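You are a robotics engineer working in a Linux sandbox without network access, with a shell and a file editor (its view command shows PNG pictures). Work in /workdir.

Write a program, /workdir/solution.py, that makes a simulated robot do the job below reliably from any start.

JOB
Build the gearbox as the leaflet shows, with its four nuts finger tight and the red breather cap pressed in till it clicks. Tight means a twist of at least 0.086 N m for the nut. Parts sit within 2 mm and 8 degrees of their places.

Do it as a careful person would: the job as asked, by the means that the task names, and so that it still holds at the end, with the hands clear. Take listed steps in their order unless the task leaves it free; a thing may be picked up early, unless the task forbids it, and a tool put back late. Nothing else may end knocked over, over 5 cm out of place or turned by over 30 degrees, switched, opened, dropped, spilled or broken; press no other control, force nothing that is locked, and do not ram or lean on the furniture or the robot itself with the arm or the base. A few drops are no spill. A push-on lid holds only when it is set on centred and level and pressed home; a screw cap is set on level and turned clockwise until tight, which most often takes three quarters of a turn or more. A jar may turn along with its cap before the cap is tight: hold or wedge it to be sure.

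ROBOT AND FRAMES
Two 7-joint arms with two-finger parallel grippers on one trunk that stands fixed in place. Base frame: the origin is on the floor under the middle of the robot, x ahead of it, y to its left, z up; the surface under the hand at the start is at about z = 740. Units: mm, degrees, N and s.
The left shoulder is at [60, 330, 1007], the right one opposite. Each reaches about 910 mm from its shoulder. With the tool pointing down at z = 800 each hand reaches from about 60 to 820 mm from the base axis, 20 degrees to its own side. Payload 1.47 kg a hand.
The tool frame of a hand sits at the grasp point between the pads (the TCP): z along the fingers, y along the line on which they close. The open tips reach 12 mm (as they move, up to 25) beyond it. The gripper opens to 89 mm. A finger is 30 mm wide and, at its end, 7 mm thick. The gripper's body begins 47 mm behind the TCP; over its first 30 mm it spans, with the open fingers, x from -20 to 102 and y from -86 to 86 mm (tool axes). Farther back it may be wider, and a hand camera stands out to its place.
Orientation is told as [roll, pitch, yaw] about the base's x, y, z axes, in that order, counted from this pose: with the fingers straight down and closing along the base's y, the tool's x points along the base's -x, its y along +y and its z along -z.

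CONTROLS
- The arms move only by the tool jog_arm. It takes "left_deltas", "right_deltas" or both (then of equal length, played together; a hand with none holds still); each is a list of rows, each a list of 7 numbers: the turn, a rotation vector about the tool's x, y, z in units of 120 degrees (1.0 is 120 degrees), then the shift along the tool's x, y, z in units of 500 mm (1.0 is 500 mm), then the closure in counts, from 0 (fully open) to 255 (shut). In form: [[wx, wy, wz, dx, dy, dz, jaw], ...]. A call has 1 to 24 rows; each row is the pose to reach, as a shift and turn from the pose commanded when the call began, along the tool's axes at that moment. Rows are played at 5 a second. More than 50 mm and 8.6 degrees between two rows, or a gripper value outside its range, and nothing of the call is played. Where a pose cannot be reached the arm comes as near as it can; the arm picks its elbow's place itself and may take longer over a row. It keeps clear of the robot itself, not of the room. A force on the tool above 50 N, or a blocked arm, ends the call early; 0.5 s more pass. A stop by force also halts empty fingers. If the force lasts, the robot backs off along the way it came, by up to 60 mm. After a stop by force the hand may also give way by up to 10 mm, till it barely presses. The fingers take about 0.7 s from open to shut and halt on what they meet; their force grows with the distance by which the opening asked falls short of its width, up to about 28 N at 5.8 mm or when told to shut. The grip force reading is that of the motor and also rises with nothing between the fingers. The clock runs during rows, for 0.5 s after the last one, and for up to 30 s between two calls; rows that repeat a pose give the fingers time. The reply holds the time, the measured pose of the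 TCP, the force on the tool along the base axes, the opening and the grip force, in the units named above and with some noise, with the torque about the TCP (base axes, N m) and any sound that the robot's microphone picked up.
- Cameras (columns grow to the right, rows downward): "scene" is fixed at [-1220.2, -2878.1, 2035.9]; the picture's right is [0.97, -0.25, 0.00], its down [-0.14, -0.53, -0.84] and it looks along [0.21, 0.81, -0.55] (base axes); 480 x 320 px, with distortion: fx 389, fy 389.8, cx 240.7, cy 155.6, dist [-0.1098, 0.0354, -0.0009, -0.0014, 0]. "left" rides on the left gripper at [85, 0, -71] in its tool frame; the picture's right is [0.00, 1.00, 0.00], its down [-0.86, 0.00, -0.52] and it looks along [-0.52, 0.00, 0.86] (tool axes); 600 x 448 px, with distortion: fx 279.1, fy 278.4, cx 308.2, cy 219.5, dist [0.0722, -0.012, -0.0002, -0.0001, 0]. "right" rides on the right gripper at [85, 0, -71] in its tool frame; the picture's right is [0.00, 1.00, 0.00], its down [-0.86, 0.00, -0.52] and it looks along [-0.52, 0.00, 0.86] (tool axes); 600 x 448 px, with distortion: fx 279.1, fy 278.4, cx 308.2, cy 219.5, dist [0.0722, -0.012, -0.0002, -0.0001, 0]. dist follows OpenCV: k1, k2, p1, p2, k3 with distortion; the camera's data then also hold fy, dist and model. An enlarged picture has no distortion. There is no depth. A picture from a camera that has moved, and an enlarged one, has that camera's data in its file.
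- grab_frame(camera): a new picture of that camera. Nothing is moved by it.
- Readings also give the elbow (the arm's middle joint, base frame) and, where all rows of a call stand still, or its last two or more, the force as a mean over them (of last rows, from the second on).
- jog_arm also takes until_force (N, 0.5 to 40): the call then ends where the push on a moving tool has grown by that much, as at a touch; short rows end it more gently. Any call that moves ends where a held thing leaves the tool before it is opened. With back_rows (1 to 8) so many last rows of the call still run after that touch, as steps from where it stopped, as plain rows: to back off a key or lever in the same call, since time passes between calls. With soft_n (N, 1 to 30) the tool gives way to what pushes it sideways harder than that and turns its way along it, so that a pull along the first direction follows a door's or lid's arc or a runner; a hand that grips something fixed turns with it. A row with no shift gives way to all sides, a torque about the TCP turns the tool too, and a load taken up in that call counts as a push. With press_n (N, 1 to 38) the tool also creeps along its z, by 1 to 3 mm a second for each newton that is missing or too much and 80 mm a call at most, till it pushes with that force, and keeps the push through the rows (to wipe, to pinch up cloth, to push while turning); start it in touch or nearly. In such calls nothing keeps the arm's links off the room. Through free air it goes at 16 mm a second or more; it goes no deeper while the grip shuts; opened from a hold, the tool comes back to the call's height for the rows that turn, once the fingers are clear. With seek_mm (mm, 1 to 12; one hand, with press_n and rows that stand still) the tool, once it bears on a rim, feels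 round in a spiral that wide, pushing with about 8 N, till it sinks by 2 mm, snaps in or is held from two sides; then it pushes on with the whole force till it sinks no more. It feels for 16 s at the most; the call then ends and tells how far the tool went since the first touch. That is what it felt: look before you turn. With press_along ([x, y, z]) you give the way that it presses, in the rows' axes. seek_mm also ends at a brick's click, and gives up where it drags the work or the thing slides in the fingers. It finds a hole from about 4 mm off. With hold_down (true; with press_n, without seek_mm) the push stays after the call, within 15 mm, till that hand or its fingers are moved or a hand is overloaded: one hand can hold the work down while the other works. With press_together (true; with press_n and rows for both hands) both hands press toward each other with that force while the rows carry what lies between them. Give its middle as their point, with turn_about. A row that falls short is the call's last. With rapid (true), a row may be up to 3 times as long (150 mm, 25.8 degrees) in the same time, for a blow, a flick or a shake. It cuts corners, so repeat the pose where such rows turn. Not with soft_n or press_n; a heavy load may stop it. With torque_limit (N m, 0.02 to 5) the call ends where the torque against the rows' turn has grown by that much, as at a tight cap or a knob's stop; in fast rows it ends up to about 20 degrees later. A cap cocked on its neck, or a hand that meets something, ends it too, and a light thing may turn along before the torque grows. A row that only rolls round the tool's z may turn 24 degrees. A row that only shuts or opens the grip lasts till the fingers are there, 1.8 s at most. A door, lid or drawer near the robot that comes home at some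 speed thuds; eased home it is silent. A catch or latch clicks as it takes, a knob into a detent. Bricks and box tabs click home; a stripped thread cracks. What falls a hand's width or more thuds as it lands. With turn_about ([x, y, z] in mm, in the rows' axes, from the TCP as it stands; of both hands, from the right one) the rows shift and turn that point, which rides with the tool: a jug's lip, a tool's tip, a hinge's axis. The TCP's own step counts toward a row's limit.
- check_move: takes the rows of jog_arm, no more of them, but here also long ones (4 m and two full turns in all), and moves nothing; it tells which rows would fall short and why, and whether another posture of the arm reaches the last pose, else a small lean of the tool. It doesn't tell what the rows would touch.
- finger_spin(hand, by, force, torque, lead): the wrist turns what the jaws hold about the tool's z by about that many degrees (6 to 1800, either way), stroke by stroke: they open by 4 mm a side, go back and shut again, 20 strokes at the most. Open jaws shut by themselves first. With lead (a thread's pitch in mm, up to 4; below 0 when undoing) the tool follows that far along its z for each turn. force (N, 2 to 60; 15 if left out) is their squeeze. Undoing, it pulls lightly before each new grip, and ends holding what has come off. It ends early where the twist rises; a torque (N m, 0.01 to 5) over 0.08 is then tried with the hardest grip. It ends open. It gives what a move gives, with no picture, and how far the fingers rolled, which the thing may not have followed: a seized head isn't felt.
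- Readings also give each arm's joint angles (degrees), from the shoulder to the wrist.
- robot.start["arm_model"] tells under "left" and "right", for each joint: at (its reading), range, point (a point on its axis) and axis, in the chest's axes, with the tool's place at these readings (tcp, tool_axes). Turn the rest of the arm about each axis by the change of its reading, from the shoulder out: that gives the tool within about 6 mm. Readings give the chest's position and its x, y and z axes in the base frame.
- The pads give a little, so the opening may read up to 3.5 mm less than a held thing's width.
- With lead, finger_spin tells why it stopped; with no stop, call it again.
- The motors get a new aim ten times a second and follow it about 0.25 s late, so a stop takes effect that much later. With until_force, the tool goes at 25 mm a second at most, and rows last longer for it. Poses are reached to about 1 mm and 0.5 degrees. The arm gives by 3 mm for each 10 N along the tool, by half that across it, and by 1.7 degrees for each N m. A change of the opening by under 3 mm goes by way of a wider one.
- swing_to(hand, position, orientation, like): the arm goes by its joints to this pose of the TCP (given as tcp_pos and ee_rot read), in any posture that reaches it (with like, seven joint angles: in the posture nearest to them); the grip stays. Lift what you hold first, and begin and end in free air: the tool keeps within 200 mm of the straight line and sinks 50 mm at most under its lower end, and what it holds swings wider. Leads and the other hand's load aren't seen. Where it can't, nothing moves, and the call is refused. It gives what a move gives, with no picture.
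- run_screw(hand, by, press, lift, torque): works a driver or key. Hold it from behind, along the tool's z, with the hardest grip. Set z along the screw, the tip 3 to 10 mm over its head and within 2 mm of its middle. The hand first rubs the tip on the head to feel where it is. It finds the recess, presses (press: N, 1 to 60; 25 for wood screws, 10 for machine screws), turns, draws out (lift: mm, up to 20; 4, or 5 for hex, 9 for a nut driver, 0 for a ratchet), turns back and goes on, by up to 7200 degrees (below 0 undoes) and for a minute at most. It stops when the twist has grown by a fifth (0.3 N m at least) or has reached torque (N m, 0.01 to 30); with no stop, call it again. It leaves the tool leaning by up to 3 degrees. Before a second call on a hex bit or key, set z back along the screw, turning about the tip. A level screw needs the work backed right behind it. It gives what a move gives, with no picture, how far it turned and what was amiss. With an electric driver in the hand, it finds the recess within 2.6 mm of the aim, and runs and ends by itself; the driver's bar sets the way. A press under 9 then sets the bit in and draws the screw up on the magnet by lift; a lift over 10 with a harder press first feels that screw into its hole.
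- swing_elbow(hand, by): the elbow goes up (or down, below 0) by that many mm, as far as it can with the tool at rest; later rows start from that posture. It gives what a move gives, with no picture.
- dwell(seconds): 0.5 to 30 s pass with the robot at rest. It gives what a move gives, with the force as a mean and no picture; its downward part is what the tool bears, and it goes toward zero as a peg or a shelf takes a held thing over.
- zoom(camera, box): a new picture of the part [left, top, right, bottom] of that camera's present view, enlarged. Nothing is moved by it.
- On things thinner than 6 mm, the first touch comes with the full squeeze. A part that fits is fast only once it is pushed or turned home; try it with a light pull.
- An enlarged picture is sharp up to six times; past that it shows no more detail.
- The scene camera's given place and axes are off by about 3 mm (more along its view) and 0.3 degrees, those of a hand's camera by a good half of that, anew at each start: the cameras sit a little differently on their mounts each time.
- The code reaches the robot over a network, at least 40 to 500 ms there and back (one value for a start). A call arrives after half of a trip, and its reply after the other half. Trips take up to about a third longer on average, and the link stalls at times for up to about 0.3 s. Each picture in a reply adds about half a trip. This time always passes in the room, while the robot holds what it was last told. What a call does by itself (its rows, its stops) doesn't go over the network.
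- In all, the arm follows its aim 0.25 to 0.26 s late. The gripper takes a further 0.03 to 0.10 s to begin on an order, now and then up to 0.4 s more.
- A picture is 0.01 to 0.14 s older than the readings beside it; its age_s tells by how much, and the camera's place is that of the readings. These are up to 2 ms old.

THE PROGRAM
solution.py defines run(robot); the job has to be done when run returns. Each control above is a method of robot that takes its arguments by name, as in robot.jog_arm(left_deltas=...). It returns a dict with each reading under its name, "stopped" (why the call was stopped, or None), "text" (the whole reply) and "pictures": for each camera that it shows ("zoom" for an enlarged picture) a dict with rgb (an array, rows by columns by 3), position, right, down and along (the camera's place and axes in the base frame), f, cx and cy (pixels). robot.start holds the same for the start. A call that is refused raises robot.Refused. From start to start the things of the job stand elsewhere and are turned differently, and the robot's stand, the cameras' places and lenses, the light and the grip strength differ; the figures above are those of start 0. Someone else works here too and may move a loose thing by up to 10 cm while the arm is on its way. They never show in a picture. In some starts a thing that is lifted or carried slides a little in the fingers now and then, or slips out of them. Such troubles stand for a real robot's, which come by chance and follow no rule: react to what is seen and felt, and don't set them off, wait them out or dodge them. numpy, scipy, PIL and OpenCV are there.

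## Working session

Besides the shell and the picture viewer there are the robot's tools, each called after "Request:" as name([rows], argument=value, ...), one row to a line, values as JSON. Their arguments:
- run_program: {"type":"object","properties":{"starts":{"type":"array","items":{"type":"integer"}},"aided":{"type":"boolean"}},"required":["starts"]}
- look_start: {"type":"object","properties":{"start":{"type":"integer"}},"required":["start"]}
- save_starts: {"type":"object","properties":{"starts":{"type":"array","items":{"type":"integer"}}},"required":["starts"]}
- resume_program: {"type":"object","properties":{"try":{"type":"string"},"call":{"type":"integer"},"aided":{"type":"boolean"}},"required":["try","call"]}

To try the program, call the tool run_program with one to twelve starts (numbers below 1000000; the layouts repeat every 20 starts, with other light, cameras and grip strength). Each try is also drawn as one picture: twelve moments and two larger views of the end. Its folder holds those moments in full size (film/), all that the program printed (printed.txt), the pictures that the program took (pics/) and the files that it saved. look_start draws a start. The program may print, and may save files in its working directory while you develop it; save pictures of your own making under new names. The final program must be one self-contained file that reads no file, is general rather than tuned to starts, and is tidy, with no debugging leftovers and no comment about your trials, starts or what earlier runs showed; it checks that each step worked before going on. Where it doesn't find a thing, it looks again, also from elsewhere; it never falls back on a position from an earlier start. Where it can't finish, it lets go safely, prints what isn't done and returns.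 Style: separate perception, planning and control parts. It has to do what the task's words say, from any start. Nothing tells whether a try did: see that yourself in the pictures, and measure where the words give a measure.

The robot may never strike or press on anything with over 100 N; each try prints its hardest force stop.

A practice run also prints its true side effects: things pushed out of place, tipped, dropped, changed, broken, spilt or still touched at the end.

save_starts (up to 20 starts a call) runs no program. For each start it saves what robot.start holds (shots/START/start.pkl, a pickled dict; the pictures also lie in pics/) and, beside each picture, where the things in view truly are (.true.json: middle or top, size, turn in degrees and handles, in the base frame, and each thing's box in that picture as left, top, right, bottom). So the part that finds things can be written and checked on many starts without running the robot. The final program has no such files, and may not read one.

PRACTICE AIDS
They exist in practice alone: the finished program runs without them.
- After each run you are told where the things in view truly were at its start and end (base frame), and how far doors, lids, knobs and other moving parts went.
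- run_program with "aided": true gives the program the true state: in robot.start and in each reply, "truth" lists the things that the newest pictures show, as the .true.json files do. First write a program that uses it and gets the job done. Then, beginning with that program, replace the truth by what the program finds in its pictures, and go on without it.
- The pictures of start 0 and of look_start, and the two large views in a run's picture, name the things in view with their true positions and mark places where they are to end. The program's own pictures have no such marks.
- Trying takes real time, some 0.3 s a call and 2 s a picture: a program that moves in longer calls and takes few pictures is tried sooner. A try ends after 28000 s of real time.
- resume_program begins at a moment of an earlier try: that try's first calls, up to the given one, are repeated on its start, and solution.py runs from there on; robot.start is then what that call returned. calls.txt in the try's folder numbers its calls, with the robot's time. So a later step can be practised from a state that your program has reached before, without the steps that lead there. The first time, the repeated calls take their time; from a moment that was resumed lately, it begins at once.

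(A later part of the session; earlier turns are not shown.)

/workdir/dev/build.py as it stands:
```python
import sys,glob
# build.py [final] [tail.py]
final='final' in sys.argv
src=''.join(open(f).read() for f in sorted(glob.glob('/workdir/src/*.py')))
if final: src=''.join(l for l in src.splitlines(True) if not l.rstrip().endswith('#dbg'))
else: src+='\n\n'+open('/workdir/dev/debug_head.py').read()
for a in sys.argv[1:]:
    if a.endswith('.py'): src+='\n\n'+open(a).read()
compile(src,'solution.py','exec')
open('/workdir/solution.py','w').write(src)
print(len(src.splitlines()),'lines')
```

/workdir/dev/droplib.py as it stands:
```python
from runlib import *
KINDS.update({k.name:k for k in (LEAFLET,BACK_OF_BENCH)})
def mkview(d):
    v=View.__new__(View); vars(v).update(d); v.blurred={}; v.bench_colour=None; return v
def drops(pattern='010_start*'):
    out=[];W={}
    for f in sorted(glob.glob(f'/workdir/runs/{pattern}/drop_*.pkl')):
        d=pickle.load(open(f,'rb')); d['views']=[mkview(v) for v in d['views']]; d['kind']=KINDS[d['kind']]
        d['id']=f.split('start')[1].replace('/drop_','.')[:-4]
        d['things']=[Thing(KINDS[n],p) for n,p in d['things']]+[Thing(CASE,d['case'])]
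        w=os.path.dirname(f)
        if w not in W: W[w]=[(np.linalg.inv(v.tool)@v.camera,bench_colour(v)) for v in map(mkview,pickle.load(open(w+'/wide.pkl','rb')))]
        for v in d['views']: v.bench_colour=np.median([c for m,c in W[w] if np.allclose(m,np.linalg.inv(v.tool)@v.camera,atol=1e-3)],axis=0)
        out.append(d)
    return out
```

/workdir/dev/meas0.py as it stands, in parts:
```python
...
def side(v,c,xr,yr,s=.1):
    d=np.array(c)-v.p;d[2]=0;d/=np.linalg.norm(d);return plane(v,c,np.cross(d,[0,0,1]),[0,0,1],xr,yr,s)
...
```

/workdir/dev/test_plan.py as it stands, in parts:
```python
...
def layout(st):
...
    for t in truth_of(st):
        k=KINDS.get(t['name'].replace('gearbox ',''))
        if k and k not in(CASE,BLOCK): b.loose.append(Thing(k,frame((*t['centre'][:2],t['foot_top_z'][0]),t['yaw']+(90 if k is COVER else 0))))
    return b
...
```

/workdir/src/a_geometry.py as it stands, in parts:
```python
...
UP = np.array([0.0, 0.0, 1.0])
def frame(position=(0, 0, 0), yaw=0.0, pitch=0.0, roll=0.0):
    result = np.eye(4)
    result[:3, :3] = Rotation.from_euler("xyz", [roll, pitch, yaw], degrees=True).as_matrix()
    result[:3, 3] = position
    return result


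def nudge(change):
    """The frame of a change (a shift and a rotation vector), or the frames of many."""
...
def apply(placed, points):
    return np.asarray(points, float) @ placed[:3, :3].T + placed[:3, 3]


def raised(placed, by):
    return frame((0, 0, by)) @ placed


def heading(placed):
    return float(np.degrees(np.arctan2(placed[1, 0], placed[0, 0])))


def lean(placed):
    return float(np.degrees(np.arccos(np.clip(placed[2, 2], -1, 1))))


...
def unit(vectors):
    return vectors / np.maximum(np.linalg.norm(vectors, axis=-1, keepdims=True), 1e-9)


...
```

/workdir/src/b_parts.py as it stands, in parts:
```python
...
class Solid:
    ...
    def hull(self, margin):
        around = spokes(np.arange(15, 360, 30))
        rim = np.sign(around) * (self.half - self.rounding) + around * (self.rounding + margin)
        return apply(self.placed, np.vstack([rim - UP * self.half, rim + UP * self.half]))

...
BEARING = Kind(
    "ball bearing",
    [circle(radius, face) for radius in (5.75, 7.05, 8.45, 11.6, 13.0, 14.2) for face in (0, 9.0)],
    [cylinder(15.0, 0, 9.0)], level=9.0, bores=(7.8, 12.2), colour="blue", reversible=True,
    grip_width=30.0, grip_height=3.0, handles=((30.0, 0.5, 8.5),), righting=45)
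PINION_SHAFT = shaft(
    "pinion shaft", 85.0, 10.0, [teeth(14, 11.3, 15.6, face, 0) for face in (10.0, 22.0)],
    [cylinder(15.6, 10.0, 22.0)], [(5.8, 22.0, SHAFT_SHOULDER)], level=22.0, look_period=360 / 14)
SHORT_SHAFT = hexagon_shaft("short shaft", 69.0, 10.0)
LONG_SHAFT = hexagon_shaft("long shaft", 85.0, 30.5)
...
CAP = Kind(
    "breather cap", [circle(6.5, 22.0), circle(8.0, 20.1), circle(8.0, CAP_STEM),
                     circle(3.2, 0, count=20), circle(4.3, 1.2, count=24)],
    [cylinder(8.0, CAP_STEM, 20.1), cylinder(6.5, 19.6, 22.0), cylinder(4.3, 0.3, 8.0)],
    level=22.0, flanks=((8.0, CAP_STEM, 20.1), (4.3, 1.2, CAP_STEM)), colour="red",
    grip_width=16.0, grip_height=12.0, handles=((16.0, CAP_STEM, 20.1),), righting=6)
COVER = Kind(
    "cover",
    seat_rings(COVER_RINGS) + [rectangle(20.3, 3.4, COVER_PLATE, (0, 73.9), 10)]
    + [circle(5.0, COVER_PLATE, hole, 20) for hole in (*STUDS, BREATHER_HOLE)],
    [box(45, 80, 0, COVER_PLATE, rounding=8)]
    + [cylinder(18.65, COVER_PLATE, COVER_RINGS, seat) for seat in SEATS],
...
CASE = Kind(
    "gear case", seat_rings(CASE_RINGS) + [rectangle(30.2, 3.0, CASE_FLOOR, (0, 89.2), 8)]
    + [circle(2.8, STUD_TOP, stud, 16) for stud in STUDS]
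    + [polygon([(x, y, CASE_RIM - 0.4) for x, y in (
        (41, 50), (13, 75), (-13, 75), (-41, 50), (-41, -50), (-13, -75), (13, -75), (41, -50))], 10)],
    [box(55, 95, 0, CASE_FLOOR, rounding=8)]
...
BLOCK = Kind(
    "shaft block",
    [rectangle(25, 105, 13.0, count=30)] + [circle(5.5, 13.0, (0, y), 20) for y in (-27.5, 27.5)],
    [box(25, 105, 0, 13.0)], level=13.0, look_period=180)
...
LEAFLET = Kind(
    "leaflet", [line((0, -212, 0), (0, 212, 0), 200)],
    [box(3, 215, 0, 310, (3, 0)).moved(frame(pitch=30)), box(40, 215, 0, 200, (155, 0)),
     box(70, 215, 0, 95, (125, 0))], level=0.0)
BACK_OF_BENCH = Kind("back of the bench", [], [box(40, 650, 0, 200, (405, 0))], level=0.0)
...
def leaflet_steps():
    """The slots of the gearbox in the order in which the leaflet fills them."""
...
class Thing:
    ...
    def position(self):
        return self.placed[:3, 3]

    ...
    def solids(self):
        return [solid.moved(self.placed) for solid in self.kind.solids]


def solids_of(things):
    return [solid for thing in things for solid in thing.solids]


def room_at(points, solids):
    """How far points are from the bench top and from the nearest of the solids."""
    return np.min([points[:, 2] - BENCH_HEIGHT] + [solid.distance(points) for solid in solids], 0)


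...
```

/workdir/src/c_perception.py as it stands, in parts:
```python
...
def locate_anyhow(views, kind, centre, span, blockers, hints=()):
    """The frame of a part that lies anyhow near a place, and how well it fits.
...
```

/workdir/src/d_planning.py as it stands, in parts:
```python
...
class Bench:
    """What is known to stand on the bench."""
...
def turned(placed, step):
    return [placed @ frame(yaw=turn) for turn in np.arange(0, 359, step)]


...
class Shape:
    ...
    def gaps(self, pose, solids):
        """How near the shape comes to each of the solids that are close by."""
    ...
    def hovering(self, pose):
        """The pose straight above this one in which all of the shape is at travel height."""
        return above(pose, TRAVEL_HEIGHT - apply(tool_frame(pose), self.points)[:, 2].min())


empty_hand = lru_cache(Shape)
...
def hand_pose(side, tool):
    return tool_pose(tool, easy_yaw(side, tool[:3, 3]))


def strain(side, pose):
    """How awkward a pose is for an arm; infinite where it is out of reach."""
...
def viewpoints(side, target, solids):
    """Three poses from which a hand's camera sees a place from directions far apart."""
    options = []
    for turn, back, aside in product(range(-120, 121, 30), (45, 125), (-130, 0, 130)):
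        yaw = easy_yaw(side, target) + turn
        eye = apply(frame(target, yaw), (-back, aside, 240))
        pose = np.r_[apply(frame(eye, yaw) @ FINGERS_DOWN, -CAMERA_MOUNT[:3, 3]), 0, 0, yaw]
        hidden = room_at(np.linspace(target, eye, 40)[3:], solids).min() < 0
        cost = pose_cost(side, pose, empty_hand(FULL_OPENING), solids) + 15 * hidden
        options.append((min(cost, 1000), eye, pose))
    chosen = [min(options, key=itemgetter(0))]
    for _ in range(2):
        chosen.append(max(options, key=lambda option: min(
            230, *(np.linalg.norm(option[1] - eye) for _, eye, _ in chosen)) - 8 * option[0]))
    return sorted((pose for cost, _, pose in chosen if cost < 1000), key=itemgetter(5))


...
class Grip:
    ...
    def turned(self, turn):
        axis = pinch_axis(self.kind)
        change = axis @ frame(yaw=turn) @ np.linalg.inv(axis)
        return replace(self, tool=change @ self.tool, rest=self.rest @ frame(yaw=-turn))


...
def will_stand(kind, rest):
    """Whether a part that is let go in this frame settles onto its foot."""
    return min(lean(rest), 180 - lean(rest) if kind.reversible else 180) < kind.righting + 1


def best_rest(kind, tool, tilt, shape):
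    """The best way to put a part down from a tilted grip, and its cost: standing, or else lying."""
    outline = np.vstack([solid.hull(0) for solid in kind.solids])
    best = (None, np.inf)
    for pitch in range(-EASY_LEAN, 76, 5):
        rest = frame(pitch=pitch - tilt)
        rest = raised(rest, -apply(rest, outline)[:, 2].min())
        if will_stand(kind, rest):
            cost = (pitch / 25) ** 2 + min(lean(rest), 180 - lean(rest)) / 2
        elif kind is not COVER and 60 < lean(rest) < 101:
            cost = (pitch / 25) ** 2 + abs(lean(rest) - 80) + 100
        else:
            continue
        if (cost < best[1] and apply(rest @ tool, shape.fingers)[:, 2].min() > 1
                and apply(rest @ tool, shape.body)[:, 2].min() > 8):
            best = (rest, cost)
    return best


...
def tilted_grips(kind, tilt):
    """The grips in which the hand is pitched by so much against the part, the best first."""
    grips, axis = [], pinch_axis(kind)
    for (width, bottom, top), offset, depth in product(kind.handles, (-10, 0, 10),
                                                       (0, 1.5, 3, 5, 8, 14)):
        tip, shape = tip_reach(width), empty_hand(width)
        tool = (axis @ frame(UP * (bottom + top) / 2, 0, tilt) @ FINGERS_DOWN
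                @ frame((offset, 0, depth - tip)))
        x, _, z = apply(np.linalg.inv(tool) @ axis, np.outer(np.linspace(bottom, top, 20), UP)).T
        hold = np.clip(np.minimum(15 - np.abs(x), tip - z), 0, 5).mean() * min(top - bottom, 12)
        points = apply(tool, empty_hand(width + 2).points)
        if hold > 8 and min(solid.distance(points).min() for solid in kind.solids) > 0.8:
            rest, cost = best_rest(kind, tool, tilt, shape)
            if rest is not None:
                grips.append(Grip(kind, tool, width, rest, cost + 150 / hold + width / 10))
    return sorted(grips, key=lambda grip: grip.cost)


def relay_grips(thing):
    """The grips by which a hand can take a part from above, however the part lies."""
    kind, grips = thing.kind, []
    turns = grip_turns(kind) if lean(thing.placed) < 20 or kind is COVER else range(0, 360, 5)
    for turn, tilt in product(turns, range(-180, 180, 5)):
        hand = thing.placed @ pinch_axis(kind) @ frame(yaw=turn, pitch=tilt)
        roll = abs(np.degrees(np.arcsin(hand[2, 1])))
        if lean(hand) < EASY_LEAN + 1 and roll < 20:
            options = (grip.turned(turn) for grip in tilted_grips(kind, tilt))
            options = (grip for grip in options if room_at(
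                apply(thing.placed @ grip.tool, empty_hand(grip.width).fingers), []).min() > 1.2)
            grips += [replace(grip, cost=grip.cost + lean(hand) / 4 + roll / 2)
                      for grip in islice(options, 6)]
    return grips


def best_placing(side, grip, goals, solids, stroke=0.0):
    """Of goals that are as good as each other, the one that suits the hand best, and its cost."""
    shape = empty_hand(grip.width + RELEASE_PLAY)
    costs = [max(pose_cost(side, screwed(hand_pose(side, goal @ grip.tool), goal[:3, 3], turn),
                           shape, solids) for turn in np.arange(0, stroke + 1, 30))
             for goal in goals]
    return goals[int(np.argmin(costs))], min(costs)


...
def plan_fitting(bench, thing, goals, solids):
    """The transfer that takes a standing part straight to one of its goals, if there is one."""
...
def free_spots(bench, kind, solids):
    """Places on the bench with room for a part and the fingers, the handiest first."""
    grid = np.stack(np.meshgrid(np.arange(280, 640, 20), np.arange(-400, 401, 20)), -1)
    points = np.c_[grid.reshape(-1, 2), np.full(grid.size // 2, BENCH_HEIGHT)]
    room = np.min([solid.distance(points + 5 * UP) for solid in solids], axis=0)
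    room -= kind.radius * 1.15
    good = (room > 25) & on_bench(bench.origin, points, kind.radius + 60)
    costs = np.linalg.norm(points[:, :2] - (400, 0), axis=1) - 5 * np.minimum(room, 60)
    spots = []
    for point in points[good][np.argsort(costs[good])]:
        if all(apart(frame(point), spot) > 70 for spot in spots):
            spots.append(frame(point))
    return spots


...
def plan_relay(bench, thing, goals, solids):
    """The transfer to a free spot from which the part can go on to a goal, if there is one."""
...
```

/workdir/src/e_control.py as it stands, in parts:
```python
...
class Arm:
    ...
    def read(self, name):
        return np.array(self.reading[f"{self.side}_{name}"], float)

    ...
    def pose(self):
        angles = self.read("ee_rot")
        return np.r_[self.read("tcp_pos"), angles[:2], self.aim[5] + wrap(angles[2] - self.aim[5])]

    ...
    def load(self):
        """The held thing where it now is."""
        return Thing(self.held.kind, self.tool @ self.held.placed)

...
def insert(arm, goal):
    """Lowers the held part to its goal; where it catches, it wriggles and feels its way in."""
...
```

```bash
    b = Bench(Thing(CASE, d['case']), slots); b.origin = d['origin']
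    b.furniture = {_KINDS[t[0]]: T(t) for t in d['furniture']}; b.loose = [T(t) for t in d['loose']]
    b.fitted = {s: T(d['fitted'][s.name]) for s in slots if s.name in d['fitted']}; b.mishaps = d.get('mishaps', [])
    return b
def resumed(robot, state, call):
    d = pickle.loads(state)
    robot = Logged(robot); _CALLS[0] = call
    robot.start = dict(d['arms']['left']['reading'], pictures={s: robot.grab_frame(camera=s)['pictures'][s] for s in SIDE_SIGN})
    job = Job(robot); job.bench = load_bench(d, job.slots); job.surveys = d.get('surveys', 1)
    for s, a in job.arms.items(): vars(a).update(d['arms'][s])
    return job
'''
open(p,'w').write(s)
E
cat > dev/test_plan.py <<'E'
import os
os.environ['OMP_NUM_THREADS']=os.environ['OPENBLAS_NUM_THREADS']='1'
import lib,multiprocessing as mp
from runlib import *
lib.note=lambda *a:None
def layout(st):
    o,lf=pickle.load(open(f'/workdir/view/layout{st}.pkl','rb'))
    b=Bench(Thing(CASE,o),leaflet_steps());b.furniture[LEAFLET]=Thing(LEAFLET,lf)
    for t in truth_of(st):
        k=KINDS.get(t['name'].replace('gearbox ',''))
        if k and k not in(CASE,BLOCK): b.loose.append(Thing(k,frame((*t['centre'][:2],t['foot_top_z'][0]),t['yaw']+(90 if k is COVER else 0))))
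    return b
def one(st):
    b=layout(st);out=[];t=time.time()
    for slot in b.slots:
        th=next(iter(b.parts_for(slot)),None)
        if th is None: th=Thing(slot.kind,free_spots(b,slot.kind,b.solids())[0]);b.loose.append(th)
        plan=plan_transfer(b,th,slot);tag=''
        if plan and plan.stops:
            stop=best_placing(plan.side,plan.grip,plan.stops,b.solids(th))[0]
            tag=f'<{th.kind.name[:5]} {plan.side[0]}{plan.pose[4]:.0f}deg,w{plan.opening:.0f},{plan.cost:.0f},rest{lean(stop):.0f}>';th.placed=frame((*stop[:2,3],740),heading(stop));plan=plan_transfer(b,th,slot)
        b.loose.remove(th);goals=b.goals(slot)
        out.append(tag+(f'{plan.side[0]}{plan.cost:.0f}' if plan and not plan.stops else f'FAIL {slot.name} {th.position}'))
        th.placed=frame(b.home(slot)[:3,3],heading(best_placing(plan.side,plan.grip,goals,b.solids())[0] if plan else goals[0]));b.fitted[slot]=th
    return ' '.join(map(str,(st,*out,round(time.time()-t),'s')))
if __name__=='__main__':
    with mp.Pool(2) as P: print(*P.map(one,map(int,sys.argv[1:]) if sys.argv[1:] else range(20),1),sep='\n')
E
time python3 dev/test_plan.py
```

```text
0 r81 r13 r20 l5 l5 l5 r13 <small l5deg,w43,14,rest0>l10 <large r10deg,w72,18,rest0>r12 l7 r37 r32 r32 l27 l41 r24 l39 l59 11 s
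1 l81 r14 r21 l5 l4 l5 r13 r12 r11 l6 r37 <ball  r0deg,w42,15,rest0>r31 r33 r23 l43 r25 l39 l59 8 s
2 r81 r13 r20 l6 l5 l5 l12 r11 r11 l16 r38 r31 r32 r23 r56 r25 l39 r59 6 s
3 l78 r14 l19 l5 l4 l5 <large l0deg,w34,13,rest0>l11 r14 l13 l6 r37 r32 r31 l24 l45 r24 l38 l59 8 s
4 l78 r13 r19 l6 l4 l5 r12 l10 r11 l10 r36 r31 <ball  r-20deg,w42,30,rest0>r31 r22 r42 r25 l39 l58 8 s
5 l77 r12 r19 l5 l4 r5 r18 r11 r11 <cover l0deg,w49,12,rest0>r12 r36 r30 r31 r22 l40 r24 r41 l58 7 s
6 l82 r14 r20 l6 l5 l6 r15 l12 r14 l9 r37 r32 r32 l27 <nut r0deg,w26,11,rest0>l43 r26 l40 r60 13 s
7 r79 r14 r19 l6 l4 l5 r13 l11 r15 l11 r38 <ball  r5deg,w42,19,rest0>r31 r31 r26 l43 <nut l20deg,w26,16,rest0>l24 l39 l59 11 s
8 r78 r12 r19 l7 l5 l5 r11 r12 r11 <cover l0deg,w49,12,rest0>r12 r37 r32 r31 r23 l40 r25 l40 r58 7 s
9 r78 l12 l19 l6 l4 l5 r12 r11 r10 l6 l35 l30 l30 r22 r40 l23 l41 l58 6 s
10 r78 r12 r18 l5 l4 l5 r11 r11 r12 l6 r36 r30 r30 l24 l39 r24 l40 r59 6 s
11 r78 r12 r19 l6 r4 r5 r12 r10 r10 l8 r36 r31 r30 r22 r40 r27 r44 l59 6 s
12 l79 r13 r21 l7 l5 l6 r12 r10 r11 l13 r37 r30 r31 r22 l42 r27 l40 r59 6 s
13 r78 r12 r19 r6 l4 r6 r11 r10 l11 r15 r35 l30 l30 r22 r40 r24 r50 l58 6 s
14 r78 r13 r20 r6 r5 l6 r12 r10 <large r0deg,w34,13,rest0>r11 l6 r35 r31 r30 r21 r41 r26 r45 l59 9 s
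15 r79 r13 r20 l7 l6 l7 <large r20deg,w72,21,rest0>r13 r12 r12 l16 r36 r31 r32 r22 r44 r28 l40 r59 9 s
16 r77 r12 r19 l6 r4 l5 r12 r10 r10 l6 r35 r34 r30 r21 r40 r25 l41 l59 6 s
17 l78 l13 r22 l6 l5 l6 <large r0deg,w34,12,rest0>l12 l14 <large r15deg,w72,19,rest0>l12 l7 l38 FAIL upper middle bearing [ 833. -180.  740.] r33 r24 l45 r26 l38 l59 13 s
18 l77 l14 l19 l5 l4 l4 l13 r12 r12 l6 r37 r31 r31 l25 <nut r0deg,w26,8,rest0>l42 r24 l38 r59 17 s
19 r80 r12 r19 l6 r4 r6 r15 r10 r11 <cover l0deg,w49,12,rest0>l12 r35 r31 l31 r21 r40 l25 l41 l58 7 s
real	1m25.596s
user	2m49.501s
sys	0m0.121s
```

```bash
cd /workdir && cat > /tmp/q.py <<'E'
import sys;sys.path.insert(0,'/workdir/dev')
from test_plan import *
b=layout(17);th=[t for t in b.loose if t.position[0]>825 and t.kind is BEARING][0]
sol=b.solids(th);G=relay_grips(th);print(len(G))
R=[]
for g in G:
    p=hand_pose('right',th.placed@g.tool);s=strain('right',p)
    if np.isfinite(s): R.append((g.cost,p,s,strain('right',empty_hand(42).hovering(p)),empty_hand(42).gaps(p,sol).min(),empty_hand(35).gaps(p,sol).min()))
print(len(R))
for r in sorted(R,key=lambda r:-r[4])[:8]: print(*r)
print(b.furniture[LEAFLET].position,heading(b.furniture[LEAFLET].placed))
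for t in range(0,40,5): print(t,[(round(g.cost),round(float(apply(g.tool,empty_hand(30).fingers)[:,2].min()),1)) for g in tilted_grips(BEARING,t)])
E
python3 /tmp/q.py
```

```text
1008
0
[794. 166. 740.] -12.799999999999956
0 [(10, 1.5), (10, 1.5), (10, 1.5), (13, 3.0), (13, 3.0), (13, 3.0), (13, -0.5), (13, -0.5), (21, 4.5), (21, 4.5), (21, 4.5), (23, -3.5), (23, -3.5)]
5 [(10, 1.1), (12, 0.2), (12, -0.7), (13, 2.6), (13, 1.7), (13, -2.7), (16, 0.8), (16, -0.9), (21, 2.3), (21, 3.2), (21, 4.1), (23, -5.6), (24, -3.9)]
10 [(12, -1.1), (12, 0.7), (13, -3.0), (13, -1.3), (13, -4.8), (13, 2.2), (15, -2.8), (15, 0.4), (16, -1.3), (20, -7.7), (21, 3.6), (21, 1.9), (24, 0.2), (24, -4.2), (34, -10.2)]
15 [(12, 0.3), (13, -1.6), (13, 1.8), (15, -2.3), (15, -4.2), (15, -4.9), (16, -6.8), (16, -0.8), (19, -3.4), (20, -9.7), (22, 3.2), (24, -2.0), (24, 0.6), (25, -4.5), (35, -10.3)]
20 [(13, -0.0), (13, -1.9), (14, 1.4), (15, -3.4), (15, -5.3), (17, -8.1), (17, -4.7), (17, -11.6), (18, -6.9), (18, -8.7), (18, -2.0), (19, -5.5), (33, -10.4)]
25 [(13, -0.3), (14, 1.0), (15, -2.1), (17, -4.6), (18, -6.4), (18, -10.6), (19, -3.2), (19, -9.1), (20, -4.9), (20, -13.3), (21, -8.8), (22, -7.4)]
30 [(15, -0.6), (15, -2.3), (17, 0.7), (17, -5.6), (18, -7.3), (20, -4.9), (21, -12.3), (21, -10.6), (21, -4.3), (22, -9.9), (22, -14.9), (25, -9.3)]
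35 [(16, -0.8), (16, -2.5), (18, 0.4), (20, -6.6), (20, -4.9), (20, -8.2), (22, -5.3), (22, -10.7), (23, -13.9), (24, -12.3), (25, -16.4), (26, -11.1)]
```

```bash
cd /workdir && python3 - <<'E'
p='/workdir/src/d_planning.py';s=open(p).read()
s=s.replace('''product(kind.handles, (-10, 0, 10),
                                                       (0, 1.5, 3, 5, 8, 14)):''','''product(kind.handles, (-10, 0, 10),
                                                       (-1, 0, 1.5, 3, 5, 8, 14)):''').replace("hold > 8 and","hold > 6 and")
a=s.index("            options = (grip.turned(turn) for grip in tilted");b=s.index("def best_placing")
s=s[:a]+'''            options = []
            for grip in tilted_grips(kind, tilt):
                grip = grip.turned(turn)
                tips = apply(thing.placed @ grip.tool, empty_hand(grip.width).fingers)
                room = room_at(tips, []).min()
                grip.cost += lean(hand) / 4 + roll / 2 + 8 / max(room, 1)
                options += [grip] if room > 1.1 else []
                if len(options) == 6:
                    break
            grips += options
    return grips


'''+s[b:]
open(p,'w').write(s)
E
python3 dev/test_plan.py 17 4 7 15
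cat > dev/test_rescue.py <<'E'
import os
os.environ['OMP_NUM_THREADS']=os.environ['OPENBLAS_NUM_THREADS']='1'
from droplib import *
import multiprocessing as mp,lib
lib.note=lambda *a:None
cv2.setNumThreads(1)
D=[d for d in drops() if d['truth']['centre'][2]>700 and d['id'] not in('13.05',) and (any(a in d['kind'].name or a==d['id'] for a in sys.argv[1:]) if sys.argv[1:] else True)]
def one(i):
    d=D[i];k=d['kind'];c=np.array(d['truth']['centre'])
    now={tuple(t['centre']) for a in d['all'] for t in a}
    things=[t for t in d['things'] if t.kind in(CASE,BLOCK,LEAFLET) or (np.linalg.norm(t.middle-c)>6 and any(np.linalg.norm(t.middle-n)<7 for n in now))]
    f=f'/tmp/found_{d["id"]}.pkl'
    if not os.path.exists(f): pickle.dump(locate_anyhow(d['views'],k,d['target'],60,solids_of(things)),open(f,'wb'))
    p,fit=pickle.load(open(f,'rb'))
    if p is None or np.abs(Thing(k,p).middle-c).max()>2: return f"{d['id']} {k.name} NOT FOUND {fit:.2f}"
    b=Bench(next(t for t in things if t.kind is CASE),leaflet_steps());th=Thing(k,p)
    b.loose=[t for t in things if t.kind not in(CASE,BACK_OF_BENCH)]+[th];out=[];t=time.time()
    goals=turned(raised(b.case.placed,60),60)
    for _ in range(4):
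        task=(b,th,goals,b.solids(th));plan=plan_fitting(*task) or plan_relay(*task)
        if not plan: out.append('FAIL');break
        if not plan.stops: out.append(f'direct {plan.cost:.0f}');break
        stop,cost=best_placing(plan.side,plan.grip,plan.stops,task[3])
        out.append(f'[{plan.side[0]} w{plan.grip.width:.0f}+{plan.opening-plan.grip.width:.0f} r{plan.pose[3]:.0f} p{plan.pose[4]:.0f}>{hand_pose(plan.side,stop@plan.grip.tool)[4]:.0f} rest {lean(stop):.0f} c{plan.cost:.0f}]')
        th.placed=frame((*stop[:2,3],740),heading(stop)) if will_stand(k,stop) else stop
        if not will_stand(k,stop):
            ax=unit(np.cross(UP,stop[:3,2]));tgt={PINION_SHAFT:100,SHORT_SHAFT:93,LONG_SHAFT:93}.get(k,90)
            R=nudge(np.r_[0,0,0,ax*(tgt-lean(stop))]);q=R@stop;q[:3,3]=stop[:3,3]
            th.placed=raised(q,740-apply(q,np.vstack([s.hull(0) for s in k.solids]))[:,2].min())
    return f"{d['id']} {k.name[:7]} {d['mode']} fit {fit:.2f} lean {lean(p):.0f} z{c[2]-740:.0f} "+' '.join(out)+f' {time.time()-t:.0f}s'
with mp.Pool(2) as P: print(*sorted(P.map(one,range(len(D)),1),key=lambda l:l.split()[1]),sep='\n')
E
time python3 dev/test_rescue.py
```

```text
17 l78 l13 r22 l6 l5 l6 <large r0deg,w34,12,rest0>l12 l14 <large r15deg,w34,20,rest0>l12 l7 l38 <ball  r25deg,w42,38,rest0>l31 r33 r24 l45 r26 l38 l59 16 s
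4 l78 r13 r19 l6 l4 l5 r12 l10 r11 l10 r36 r31 <ball  r-20deg,w42,36,rest0>r31 r22 r42 r25 l39 l58 9 s
7 r79 r14 r19 l6 l4 l5 r13 l11 r15 l11 r38 <ball  r10deg,w42,24,rest0>r31 r31 r26 l43 <nut l20deg,w26,21,rest0>l24 l39 l59 12 s
15 r79 r13 r20 l7 l6 l7 <large r20deg,w34,22,rest0>r13 r12 r12 l16 r36 r31 r32 r22 r44 r28 l40 r59 9 s
0.02 ball be case fit 0.84 lean 0 z16 direct 9 0s
1.04 ball be case fit 0.83 lean 1 z16 direct 91 0s
1.06 ball be part fit 0.70 lean 30 z11 [r w30+12 r1 p5>-20 rest 5 c20] direct 5 2s
10.05 ball be part fit 0.87 lean 0 z4 direct 10 0s
10.06 ball be case fit 0.88 lean 0 z11 direct 26 0s
13.04 ball be slip fit 0.80 lean 0 z4 direct 5 0s
37.00 ball be case fit 0.87 lean 0 z16 direct 11 0s
37.10 ball be block fit 0.82 lean 0 z17 direct 13 0s
4.10 ball be part fit 0.72 lean 25 z22 [r w30+12 r1 p-0>-20 rest 5 c16] direct 4 2s
9.04 ball be slip fit 0.78 lean 1 z4 direct 5 0s
0.00 breathe cover fit 0.68 lean 90 z8 [l w16+12 r2 p0>-10 rest 80 c113] [l w16+12 r0 p0>-10 rest 80 c109] [l w16+12 r0 p0>-10 rest 80 c109] [l w16+12 r0 p0>-10 rest 80 c109] 4s
1.03 breathe cover fit 0.86 lean 0 z49 direct 27 0s
10.04 breathe block fit 0.94 lean 0 z24 direct 5 0s
4.07 breathe case fit 0.67 lean 91 z14 FAIL 6s
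1.11 cover slip fit 0.83 lean 0 z23 direct 5 0s
10.11 cover part fit 0.68 lean 18 z47 [r w37+12 r-0 p-8>10 rest 0 c15] direct 4 1s
13.11 cover part fit 0.79 lean 0 z24 direct 4 0s
37.11 cover part fit 0.78 lean 6 z28 FAIL 0s
4.11 cover block fit 0.78 lean 1 z36 direct 5 0s
9.11 cover part fit 0.63 lean 20 z37 [r w37+12 r-19 p4>0 rest 0 c27] direct 4 1s
0.01 large g part fit 0.87 lean 12 z16 [r w22+12 r0 p7>-5 rest 0 c13] direct 5 2s
1.01 large g part fit 0.77 lean 13 z17 [r w22+12 r-0 p8>-5 rest 0 c13] direct 5 2s
1.07 large g block fit 0.83 lean 16 z18 [l w22+12 r-1 p11>-5 rest 0 c15] direct 5 2s
10.07 large g case fit 0.84 lean 11 z31 [l w22+12 r-1 p6>-5 rest 0 c14] direct 4 1s
13.02 large g slip fit 0.85 lean 0 z10 direct 4 0s
37.03 large g part fit 0.80 lean 0 z10 direct 11 0s
37.05 large g case fit 0.75 lean 0 z21 direct 10 0s
4.04 large g part fit 0.82 lean 0 z10 direct 5 0s
4.06 large g case fit 0.68 lean 146 z25 [l w60+12 r9 p3>70 rest 80 c143] [l w60+12 r0 p-25>60 rest 5 c26] direct 4 7s
9.00 large g cover fit 0.84 lean 0 z10 direct 5 0s
9.02 large g part fit 0.77 lean 14 z17 [r w22+12 r1 p9>-5 rest 0 c15] direct 4 2s
1.00 long shaft NOT FOUND 0.36
13.09 long sh slip fit 0.70 lean 94 z8 [l w12+12 r0 p-1>-15 rest 80 c112] [r w12+12 r0 p-28>65 rest 0 c38] direct 5 2s
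37.08 long sh part fit 0.68 lean 94 z8 [l w12+12 r1 p-24>70 rest 0 c44] direct 5 1s
4.00 long sh block fit 0.63 lean 94 z8 [l w12+12 r-2 p-29>65 rest 0 c46] direct 4 1s
9.01 long sh bench fit 0.73 lean 94 z8 [l w12+12 r1 p-24>70 rest 0 c43] direct 4 1s
0.03 nut case fit 0.77 lean 0 z12 [l w14+12 r-0 p0>0 rest 0 c43] direct 5 3s
1.02 nut block fit 0.75 lean 1 z19 direct 15 0s
1.08 nut NOT FOUND 0.49
10.01 nut slip fit 0.73 lean 1 z6 direct 5 0s
13.00 nut bench fit 0.69 lean 1 z6 direct 6 0s
37.07 nut case fit 0.87 lean 0 z38 direct 9 0s
37.09 nut case fit 0.82 lean 1 z38 direct 9 0s
4.03 nut bench fit 0.69 lean 1 z6 direct 6 0s
4.08 nut block fit 0.79 lean 1 z19 direct 12 0s
9.05 nut case fit 0.77 lean 1 z12 FAIL 5s
9.07 nut case fit 0.65 lean 87 z13 FAIL 6s
1.05 pinion  block fit 0.63 lean 60 z29 [l w12+12 r-12 p-4>55 rest 0 c34] direct 5 3s
10.09 pinion  case fit 0.67 lean 97 z29 [l w12+12 r-22 p-25>70 rest 0 c75] direct 4 2s
13.08 pinion  case fit 0.67 lean 65 z34 [l w12+12 r0 p-10>55 rest 0 c47] direct 4 2s
4.01 pinion  part fit 0.67 lean 100 z12 [r w12+12 r3 p-25>75 rest 0 c29] direct 4 1s
0.05 short s bench fit 0.70 lean 0 z34 direct 4 0s
1.09 short s case fit 0.63 lean 94 z18 [l w12+12 r-9 p-24>70 rest 0 c62] direct 5 2s
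10.03 short s part fit 0.75 lean 0 z34 direct 4 0s
13.06 short s case fit 0.72 lean 0 z41 direct 9 0s
37.02 short s cover fit 0.59 lean 93 z7 FAIL 2s
4.02 short s cover fit 0.63 lean 93 z7 [l w12+12 r-0 p-18>75 rest 0 c44] direct 4 1s
9.08 short s bench fit 0.67 lean 93 z7 [r w12+12 r-1 p-18>75 rest 0 c54] direct 4 1s
0.04 small g block fit 0.62 lean 177 z10 [l w31+12 r3 p-36>60 rest 85 c138] [r w31+12 r0 p25>-35 rest 30 c34] direct 5 4s
1.10 small g cover fit 0.69 lean 1 z10 direct 6 0s
10.00 small g case fit 0.72 lean 1 z25 direct 30 0s
13.07 small g bench fit 0.82 lean 1 z10 direct 5 0s
37.01 small g part fit 0.64 lean 35 z17 [r w31+12 r0 p0>35 rest 0 c16] direct 7 3s
9.06 small g part fit 0.72 lean 1 z23 direct 4 0s/workdir/src/d_planning.py:323: RuntimeWarning: invalid value encountered in arcsin
  roll = abs(np.degrees(np.arcsin(hand[2, 1])))
/workdir/src/d_planning.py:323: RuntimeWarning: invalid value encountered in arcsin
  roll = abs(np.degrees(np.arcsin(hand[2, 1])))

real	2m3.021s
user	3m57.221s
sys	0m3.269s
```

```bash
cd /workdir && python3 - <<'E'
p='/workdir/src/d_planning.py';s=open(p).read()
s=s.replace("product(kind.handles, (-10, 0, 10),","product(kind.handles, (0, -5, 5, -10, 10),")
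s=s.replace("shape.body)[:, 2].min() > 8)","shape.body)[:, 2].min() > 7)")
s=s.replace("roll = abs(np.degrees(np.arcsin(hand[2, 1])))","roll = abs(90 - lean(hand @ frame(roll=90)))")
open(p,'w').write(s)
p='/workdir/src/b_parts.py';s=open(p).read()
s=s.replace("righting=6)","righting=10)")
open(p,'w').write(s)
E
python3 dev/test_rescue.py 0.00 4.07 37.02; cat > /tmp/q.py <<'E'
import sys;sys.path.insert(0,'/workdir/dev')
from droplib import *
for t in range(50,90,5): print(t,[(round(g.cost),round(lean(g.rest))) for g in tilted_grips(CAP,t)][:8])
d=[d for d in drops() if d['id']=='37.11'][0];c=np.array(d['truth']['centre']);print(c)
now={tuple(t['centre']) for a in d['all'] for t in a}
things=[t for t in d['things'] if t.kind in(CASE,BLOCK,LEAFLET) or (np.linalg.norm(t.middle-c)>6 and any(np.linalg.norm(t.middle-n)<7 for n in now))]
p,fit=pickle.load(open('/tmp/found_37.11.pkl','rb'))
b=Bench(next(t for t in things if t.kind is CASE),leaflet_steps());th=Thing(COVER,p);b.loose=[t for t in things if t.kind not in(CASE,BACK_OF_BENCH)]+[th]
print(len(free_spots(b,COVER,b.solids(th))),len(relay_grips(th)),b.case.position,[(t.kind.name[:4],t.position[:2].round()) for t in things])
E
python3 /tmp/q.py
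```

```text
0.00 breathe cover fit 0.68 lean 90 z8 [l w16+12 r-2 p-25>55 rest 10 c50] direct 5 2s
4.07 breathe case fit 0.67 lean 91 z14 FAIL 5s
37.02 short s cover fit 0.59 lean 93 z7 FAIL 3s
50 [(9, 0), (9, 0), (9, 0), (10, 0), (10, 0), (12, 10), (12, 0), (12, 0)]
55 [(10, 0), (10, 0), (10, 0), (10, 0), (11, 0), (11, 0), (12, 10), (13, 0)]
60 [(10, 0), (11, 0), (11, 0), (11, 0), (12, 0), (12, 0), (14, 0), (14, 0)]
65 [(12, 0), (12, 0), (13, 0), (13, 5), (13, 5), (14, 5), (16, 0), (17, 5)]
70 [(14, 5), (14, 5), (15, 10), (15, 10), (15, 5), (16, 10), (17, 10), (19, 5)]
75 [(17, 10), (17, 10), (18, 10), (22, 10), (22, 10), (104, 80), (104, 80), (104, 80)]
80 [(104, 80), (104, 80), (104, 80), (105, 80), (106, 80), (106, 80), (106, 80), (106, 80)]
85 [(104, 80), (104, 80), (104, 80), (105, 80), (105, 80), (106, 80), (106, 80), (106, 80)]
[ 485. -149.  768.]
0 392 [600. 100. 740.] [('leaf', array([784., 163.])), ('shaf', array([503., 386.])), ('ball', array([ 587., -265.])), ('ball', array([ 633., -153.])), ('ball', array([ 836., -181.])), ('nut', array([522., -95.])), ('gear', array([600., 100.]))]
```

```bash
cd /workdir && python3 - <<'E'
p='/workdir/src/d_planning.py';s=open(p).read()
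s=s.replace("np.arange(280, 640, 20), np.arange(-400, 401, 20)","np.arange(280, 700, 20), np.arange(-500, 501, 20)").replace("kind.radius + 60)","max(kind.radius + 30, 80))")
open(p,'w').write(s)
E
python3 -m pyflakes --version 2>/dev/null; python3 dev/build.py
```

```text
2362 lines
```

Request:
run_program(starts=[40,44,57])

```text
start 40: the program ran to its end; ended at 1792 s after 869 calls; force stops 0; side effects: none; picture: runs/013_start40/film.png
truly, at the start (base frame, mm): ball bearing middle [647.0, -216.0, 744.0], turned 9.0 degrees; ball bearing middle [632.0, -80.0, 744.0], turned -167.0 degrees; ball bearing middle [459.0, -100.0, 744.0], turned -138.0 degrees; ball bearing middle [570.0, -125.0, 744.0], turned -53.0 degrees; ball bearing middle [588.0, -420.0, 744.0], turned -32.0 degrees; ball bearing middle [481.0, -191.0, 744.0], turned -95.0 degrees; pinion shaft middle [361.0, 238.0, 782.0], turned 67.0 degrees; short shaft middle [433.0, 145.0, 779.0], turned -94.0 degrees; long shaft middle [446.0, 310.0, 787.0], turned -94.0 degrees; large gear middle [785.0, -308.0, 750.0], turned 35.0 degrees; small gear middle [690.0, -6.0, 750.0], turned 174.0 degrees; large gear middle [531.0, -333.0, 750.0], turned 146.0 degrees; gearbox cover middle [657.0, 401.0, 763.0], turned -110.0 degrees; nut middle [429.0, 73.0, 746.0], turned -173.0 degrees; nut middle [640.0, 9.0, 746.0], turned 50.0 degrees; nut middle [444.0, -243.0, 746.0], turned -89.0 degrees
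truly, at the end (base frame, mm): ball bearing middle [550.0, 57.0, 808.0], turned 44.0 degrees; ball bearing middle [550.0, 15.0, 808.0], turned 29.0 degrees; gearbox cover middle [550.0, 51.0, 789.0], turned -90.0 degrees; breather cap middle [581.0, 36.0, 808.0], turned 129.0 degrees; shaft block middle [439.0, 227.0, 746.0], turned -94.0 degrees
lower output bearing: the ball bearing slipped out of the fingers
small gear: the left arm fell short of its pose
breather cap: the left arm fell short of its pose
The gearbox is built: the nuts are tight and the breather cap is home.

start 44: the program ran to its end; ended at 1596 s after 700 calls; force stops 0; side effects: none; picture: runs/013_start44/film.png
truly, at the start (base frame, mm): ball bearing middle [346.0, -49.0, 744.0], turned -104.0 degrees; ball bearing middle [372.0, 106.0, 744.0], turned -108.0 degrees; ball bearing middle [478.0, -141.0, 744.0], turned -78.0 degrees; ball bearing middle [398.0, -67.0, 744.0], turned -15.0 degrees; ball bearing middle [413.0, -138.0, 744.0], turned -125.0 degrees; ball bearing middle [704.0, -268.0, 744.0], turned 84.0 degrees; pinion shaft middle [596.0, 171.0, 782.0], turned 166.0 degrees; short shaft middle [324.0, 237.0, 779.0], turned -92.0 degrees; long shaft middle [330.0, 402.0, 787.0], turned -92.0 degrees; large gear middle [382.0, -241.0, 750.0], turned 7.0 degrees; small gear middle [300.0, 5.0, 750.0], turned 28.0 degrees; large gear middle [518.0, -352.0, 750.0], turned 126.0 degrees; gearbox cover middle [580.0, 314.0, 763.0], turned -174.0 degrees; nut middle [652.0, -360.0, 746.0], turned -166.0 degrees; nut middle [657.0, -319.0, 746.0], turned 25.0 degrees; nut middle [466.0, -247.0, 746.0], turned -160.0 degrees
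truly, at the end (base frame, mm): ball bearing middle [500.0, 56.0, 808.0], turned -124.0 degrees; ball bearing middle [500.0, 14.0, 808.0], turned -80.0 degrees; pinion shaft middle [500.0, 98.0, 789.0], turned -142.0 degrees; short shaft middle [500.0, 56.0, 781.0], turned -90.0 degrees; long shaft middle [500.0, 14.0, 789.0], turned -150.0 degrees; gearbox cover middle [500.0, 51.0, 789.0], turned -90.0 degrees; breather cap middle [531.0, 36.0, 808.0], turned 26.0 degrees; shaft block middle [327.0, 320.0, 746.0], turned -92.0 degrees
lower output bearing: the fingers missed the ball bearing
The gearbox is built: the nuts are tight and the breather cap is home.

start 57: the program ran to its end; ended at 1963 s after 944 calls; force stops 0; side effects: none; picture: runs/013_start57/film.png
truly, at the start (base frame, mm): ball bearing middle [633.0, -152.0, 744.0], turned 80.0 degrees; ball bearing middle [586.0, -266.0, 744.0], turned 171.0 degrees; ball bearing middle [833.0, -180.0, 744.0], turned 171.0 degrees; ball bearing middle [439.0, -190.0, 744.0], turned 74.0 degrees; ball bearing middle [483.0, 120.0, 744.0], turned -126.0 degrees; ball bearing middle [454.0, 50.0, 744.0], turned 78.0 degrees; pinion shaft middle [507.0, 178.0, 782.0], turned -104.0 degrees; short shaft middle [458.0, 317.0, 779.0], turned -122.0 degrees; long shaft middle [547.0, 456.0, 787.0], turned -122.0 degrees; large gear middle [794.0, -265.0, 750.0], turned 26.0 degrees; small gear middle [577.0, -114.0, 750.0], turned 34.0 degrees; large gear middle [697.0, -283.0, 750.0], turned 49.0 degrees; gearbox cover middle [658.0, 441.0, 763.0], turned -83.0 degrees; nut middle [522.0, -95.0, 746.0], turned 164.0 degrees; nut middle [529.0, -134.0, 746.0], turned -19.0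 degrees; nut middle [488.0, -206.0, 746.0], turned 122.0 degrees
truly, at the end (base frame, mm): ball bearing middle [599.0, 65.0, 808.0], turned -149.0 degrees; ball bearing middle [599.0, 106.0, 808.0], turned -146.0 degrees; ball bearing middle [599.0, 148.0, 751.0], turned -138.0 degrees; pinion shaft middle [599.0, 148.0, 789.0], turned -64.0 degrees; large gear middle [599.0, 106.0, 767.0], turned 89.0 degrees; gearbox cover middle [599.0, 100.0, 789.0], turned -90.0 degrees; breather cap middle [630.0, 85.0, 808.0], turned -171.0 degrees; shaft block middle [502.0, 387.0, 746.0], turned -122.0 degrees
middle large gear: the large gear slipped out of the fingers
small gear: the fingers missed the small gear
output large gear: the large gear slipped out of the fingers
The gearbox is built: the nuts are tight and the breather cap is home.
```

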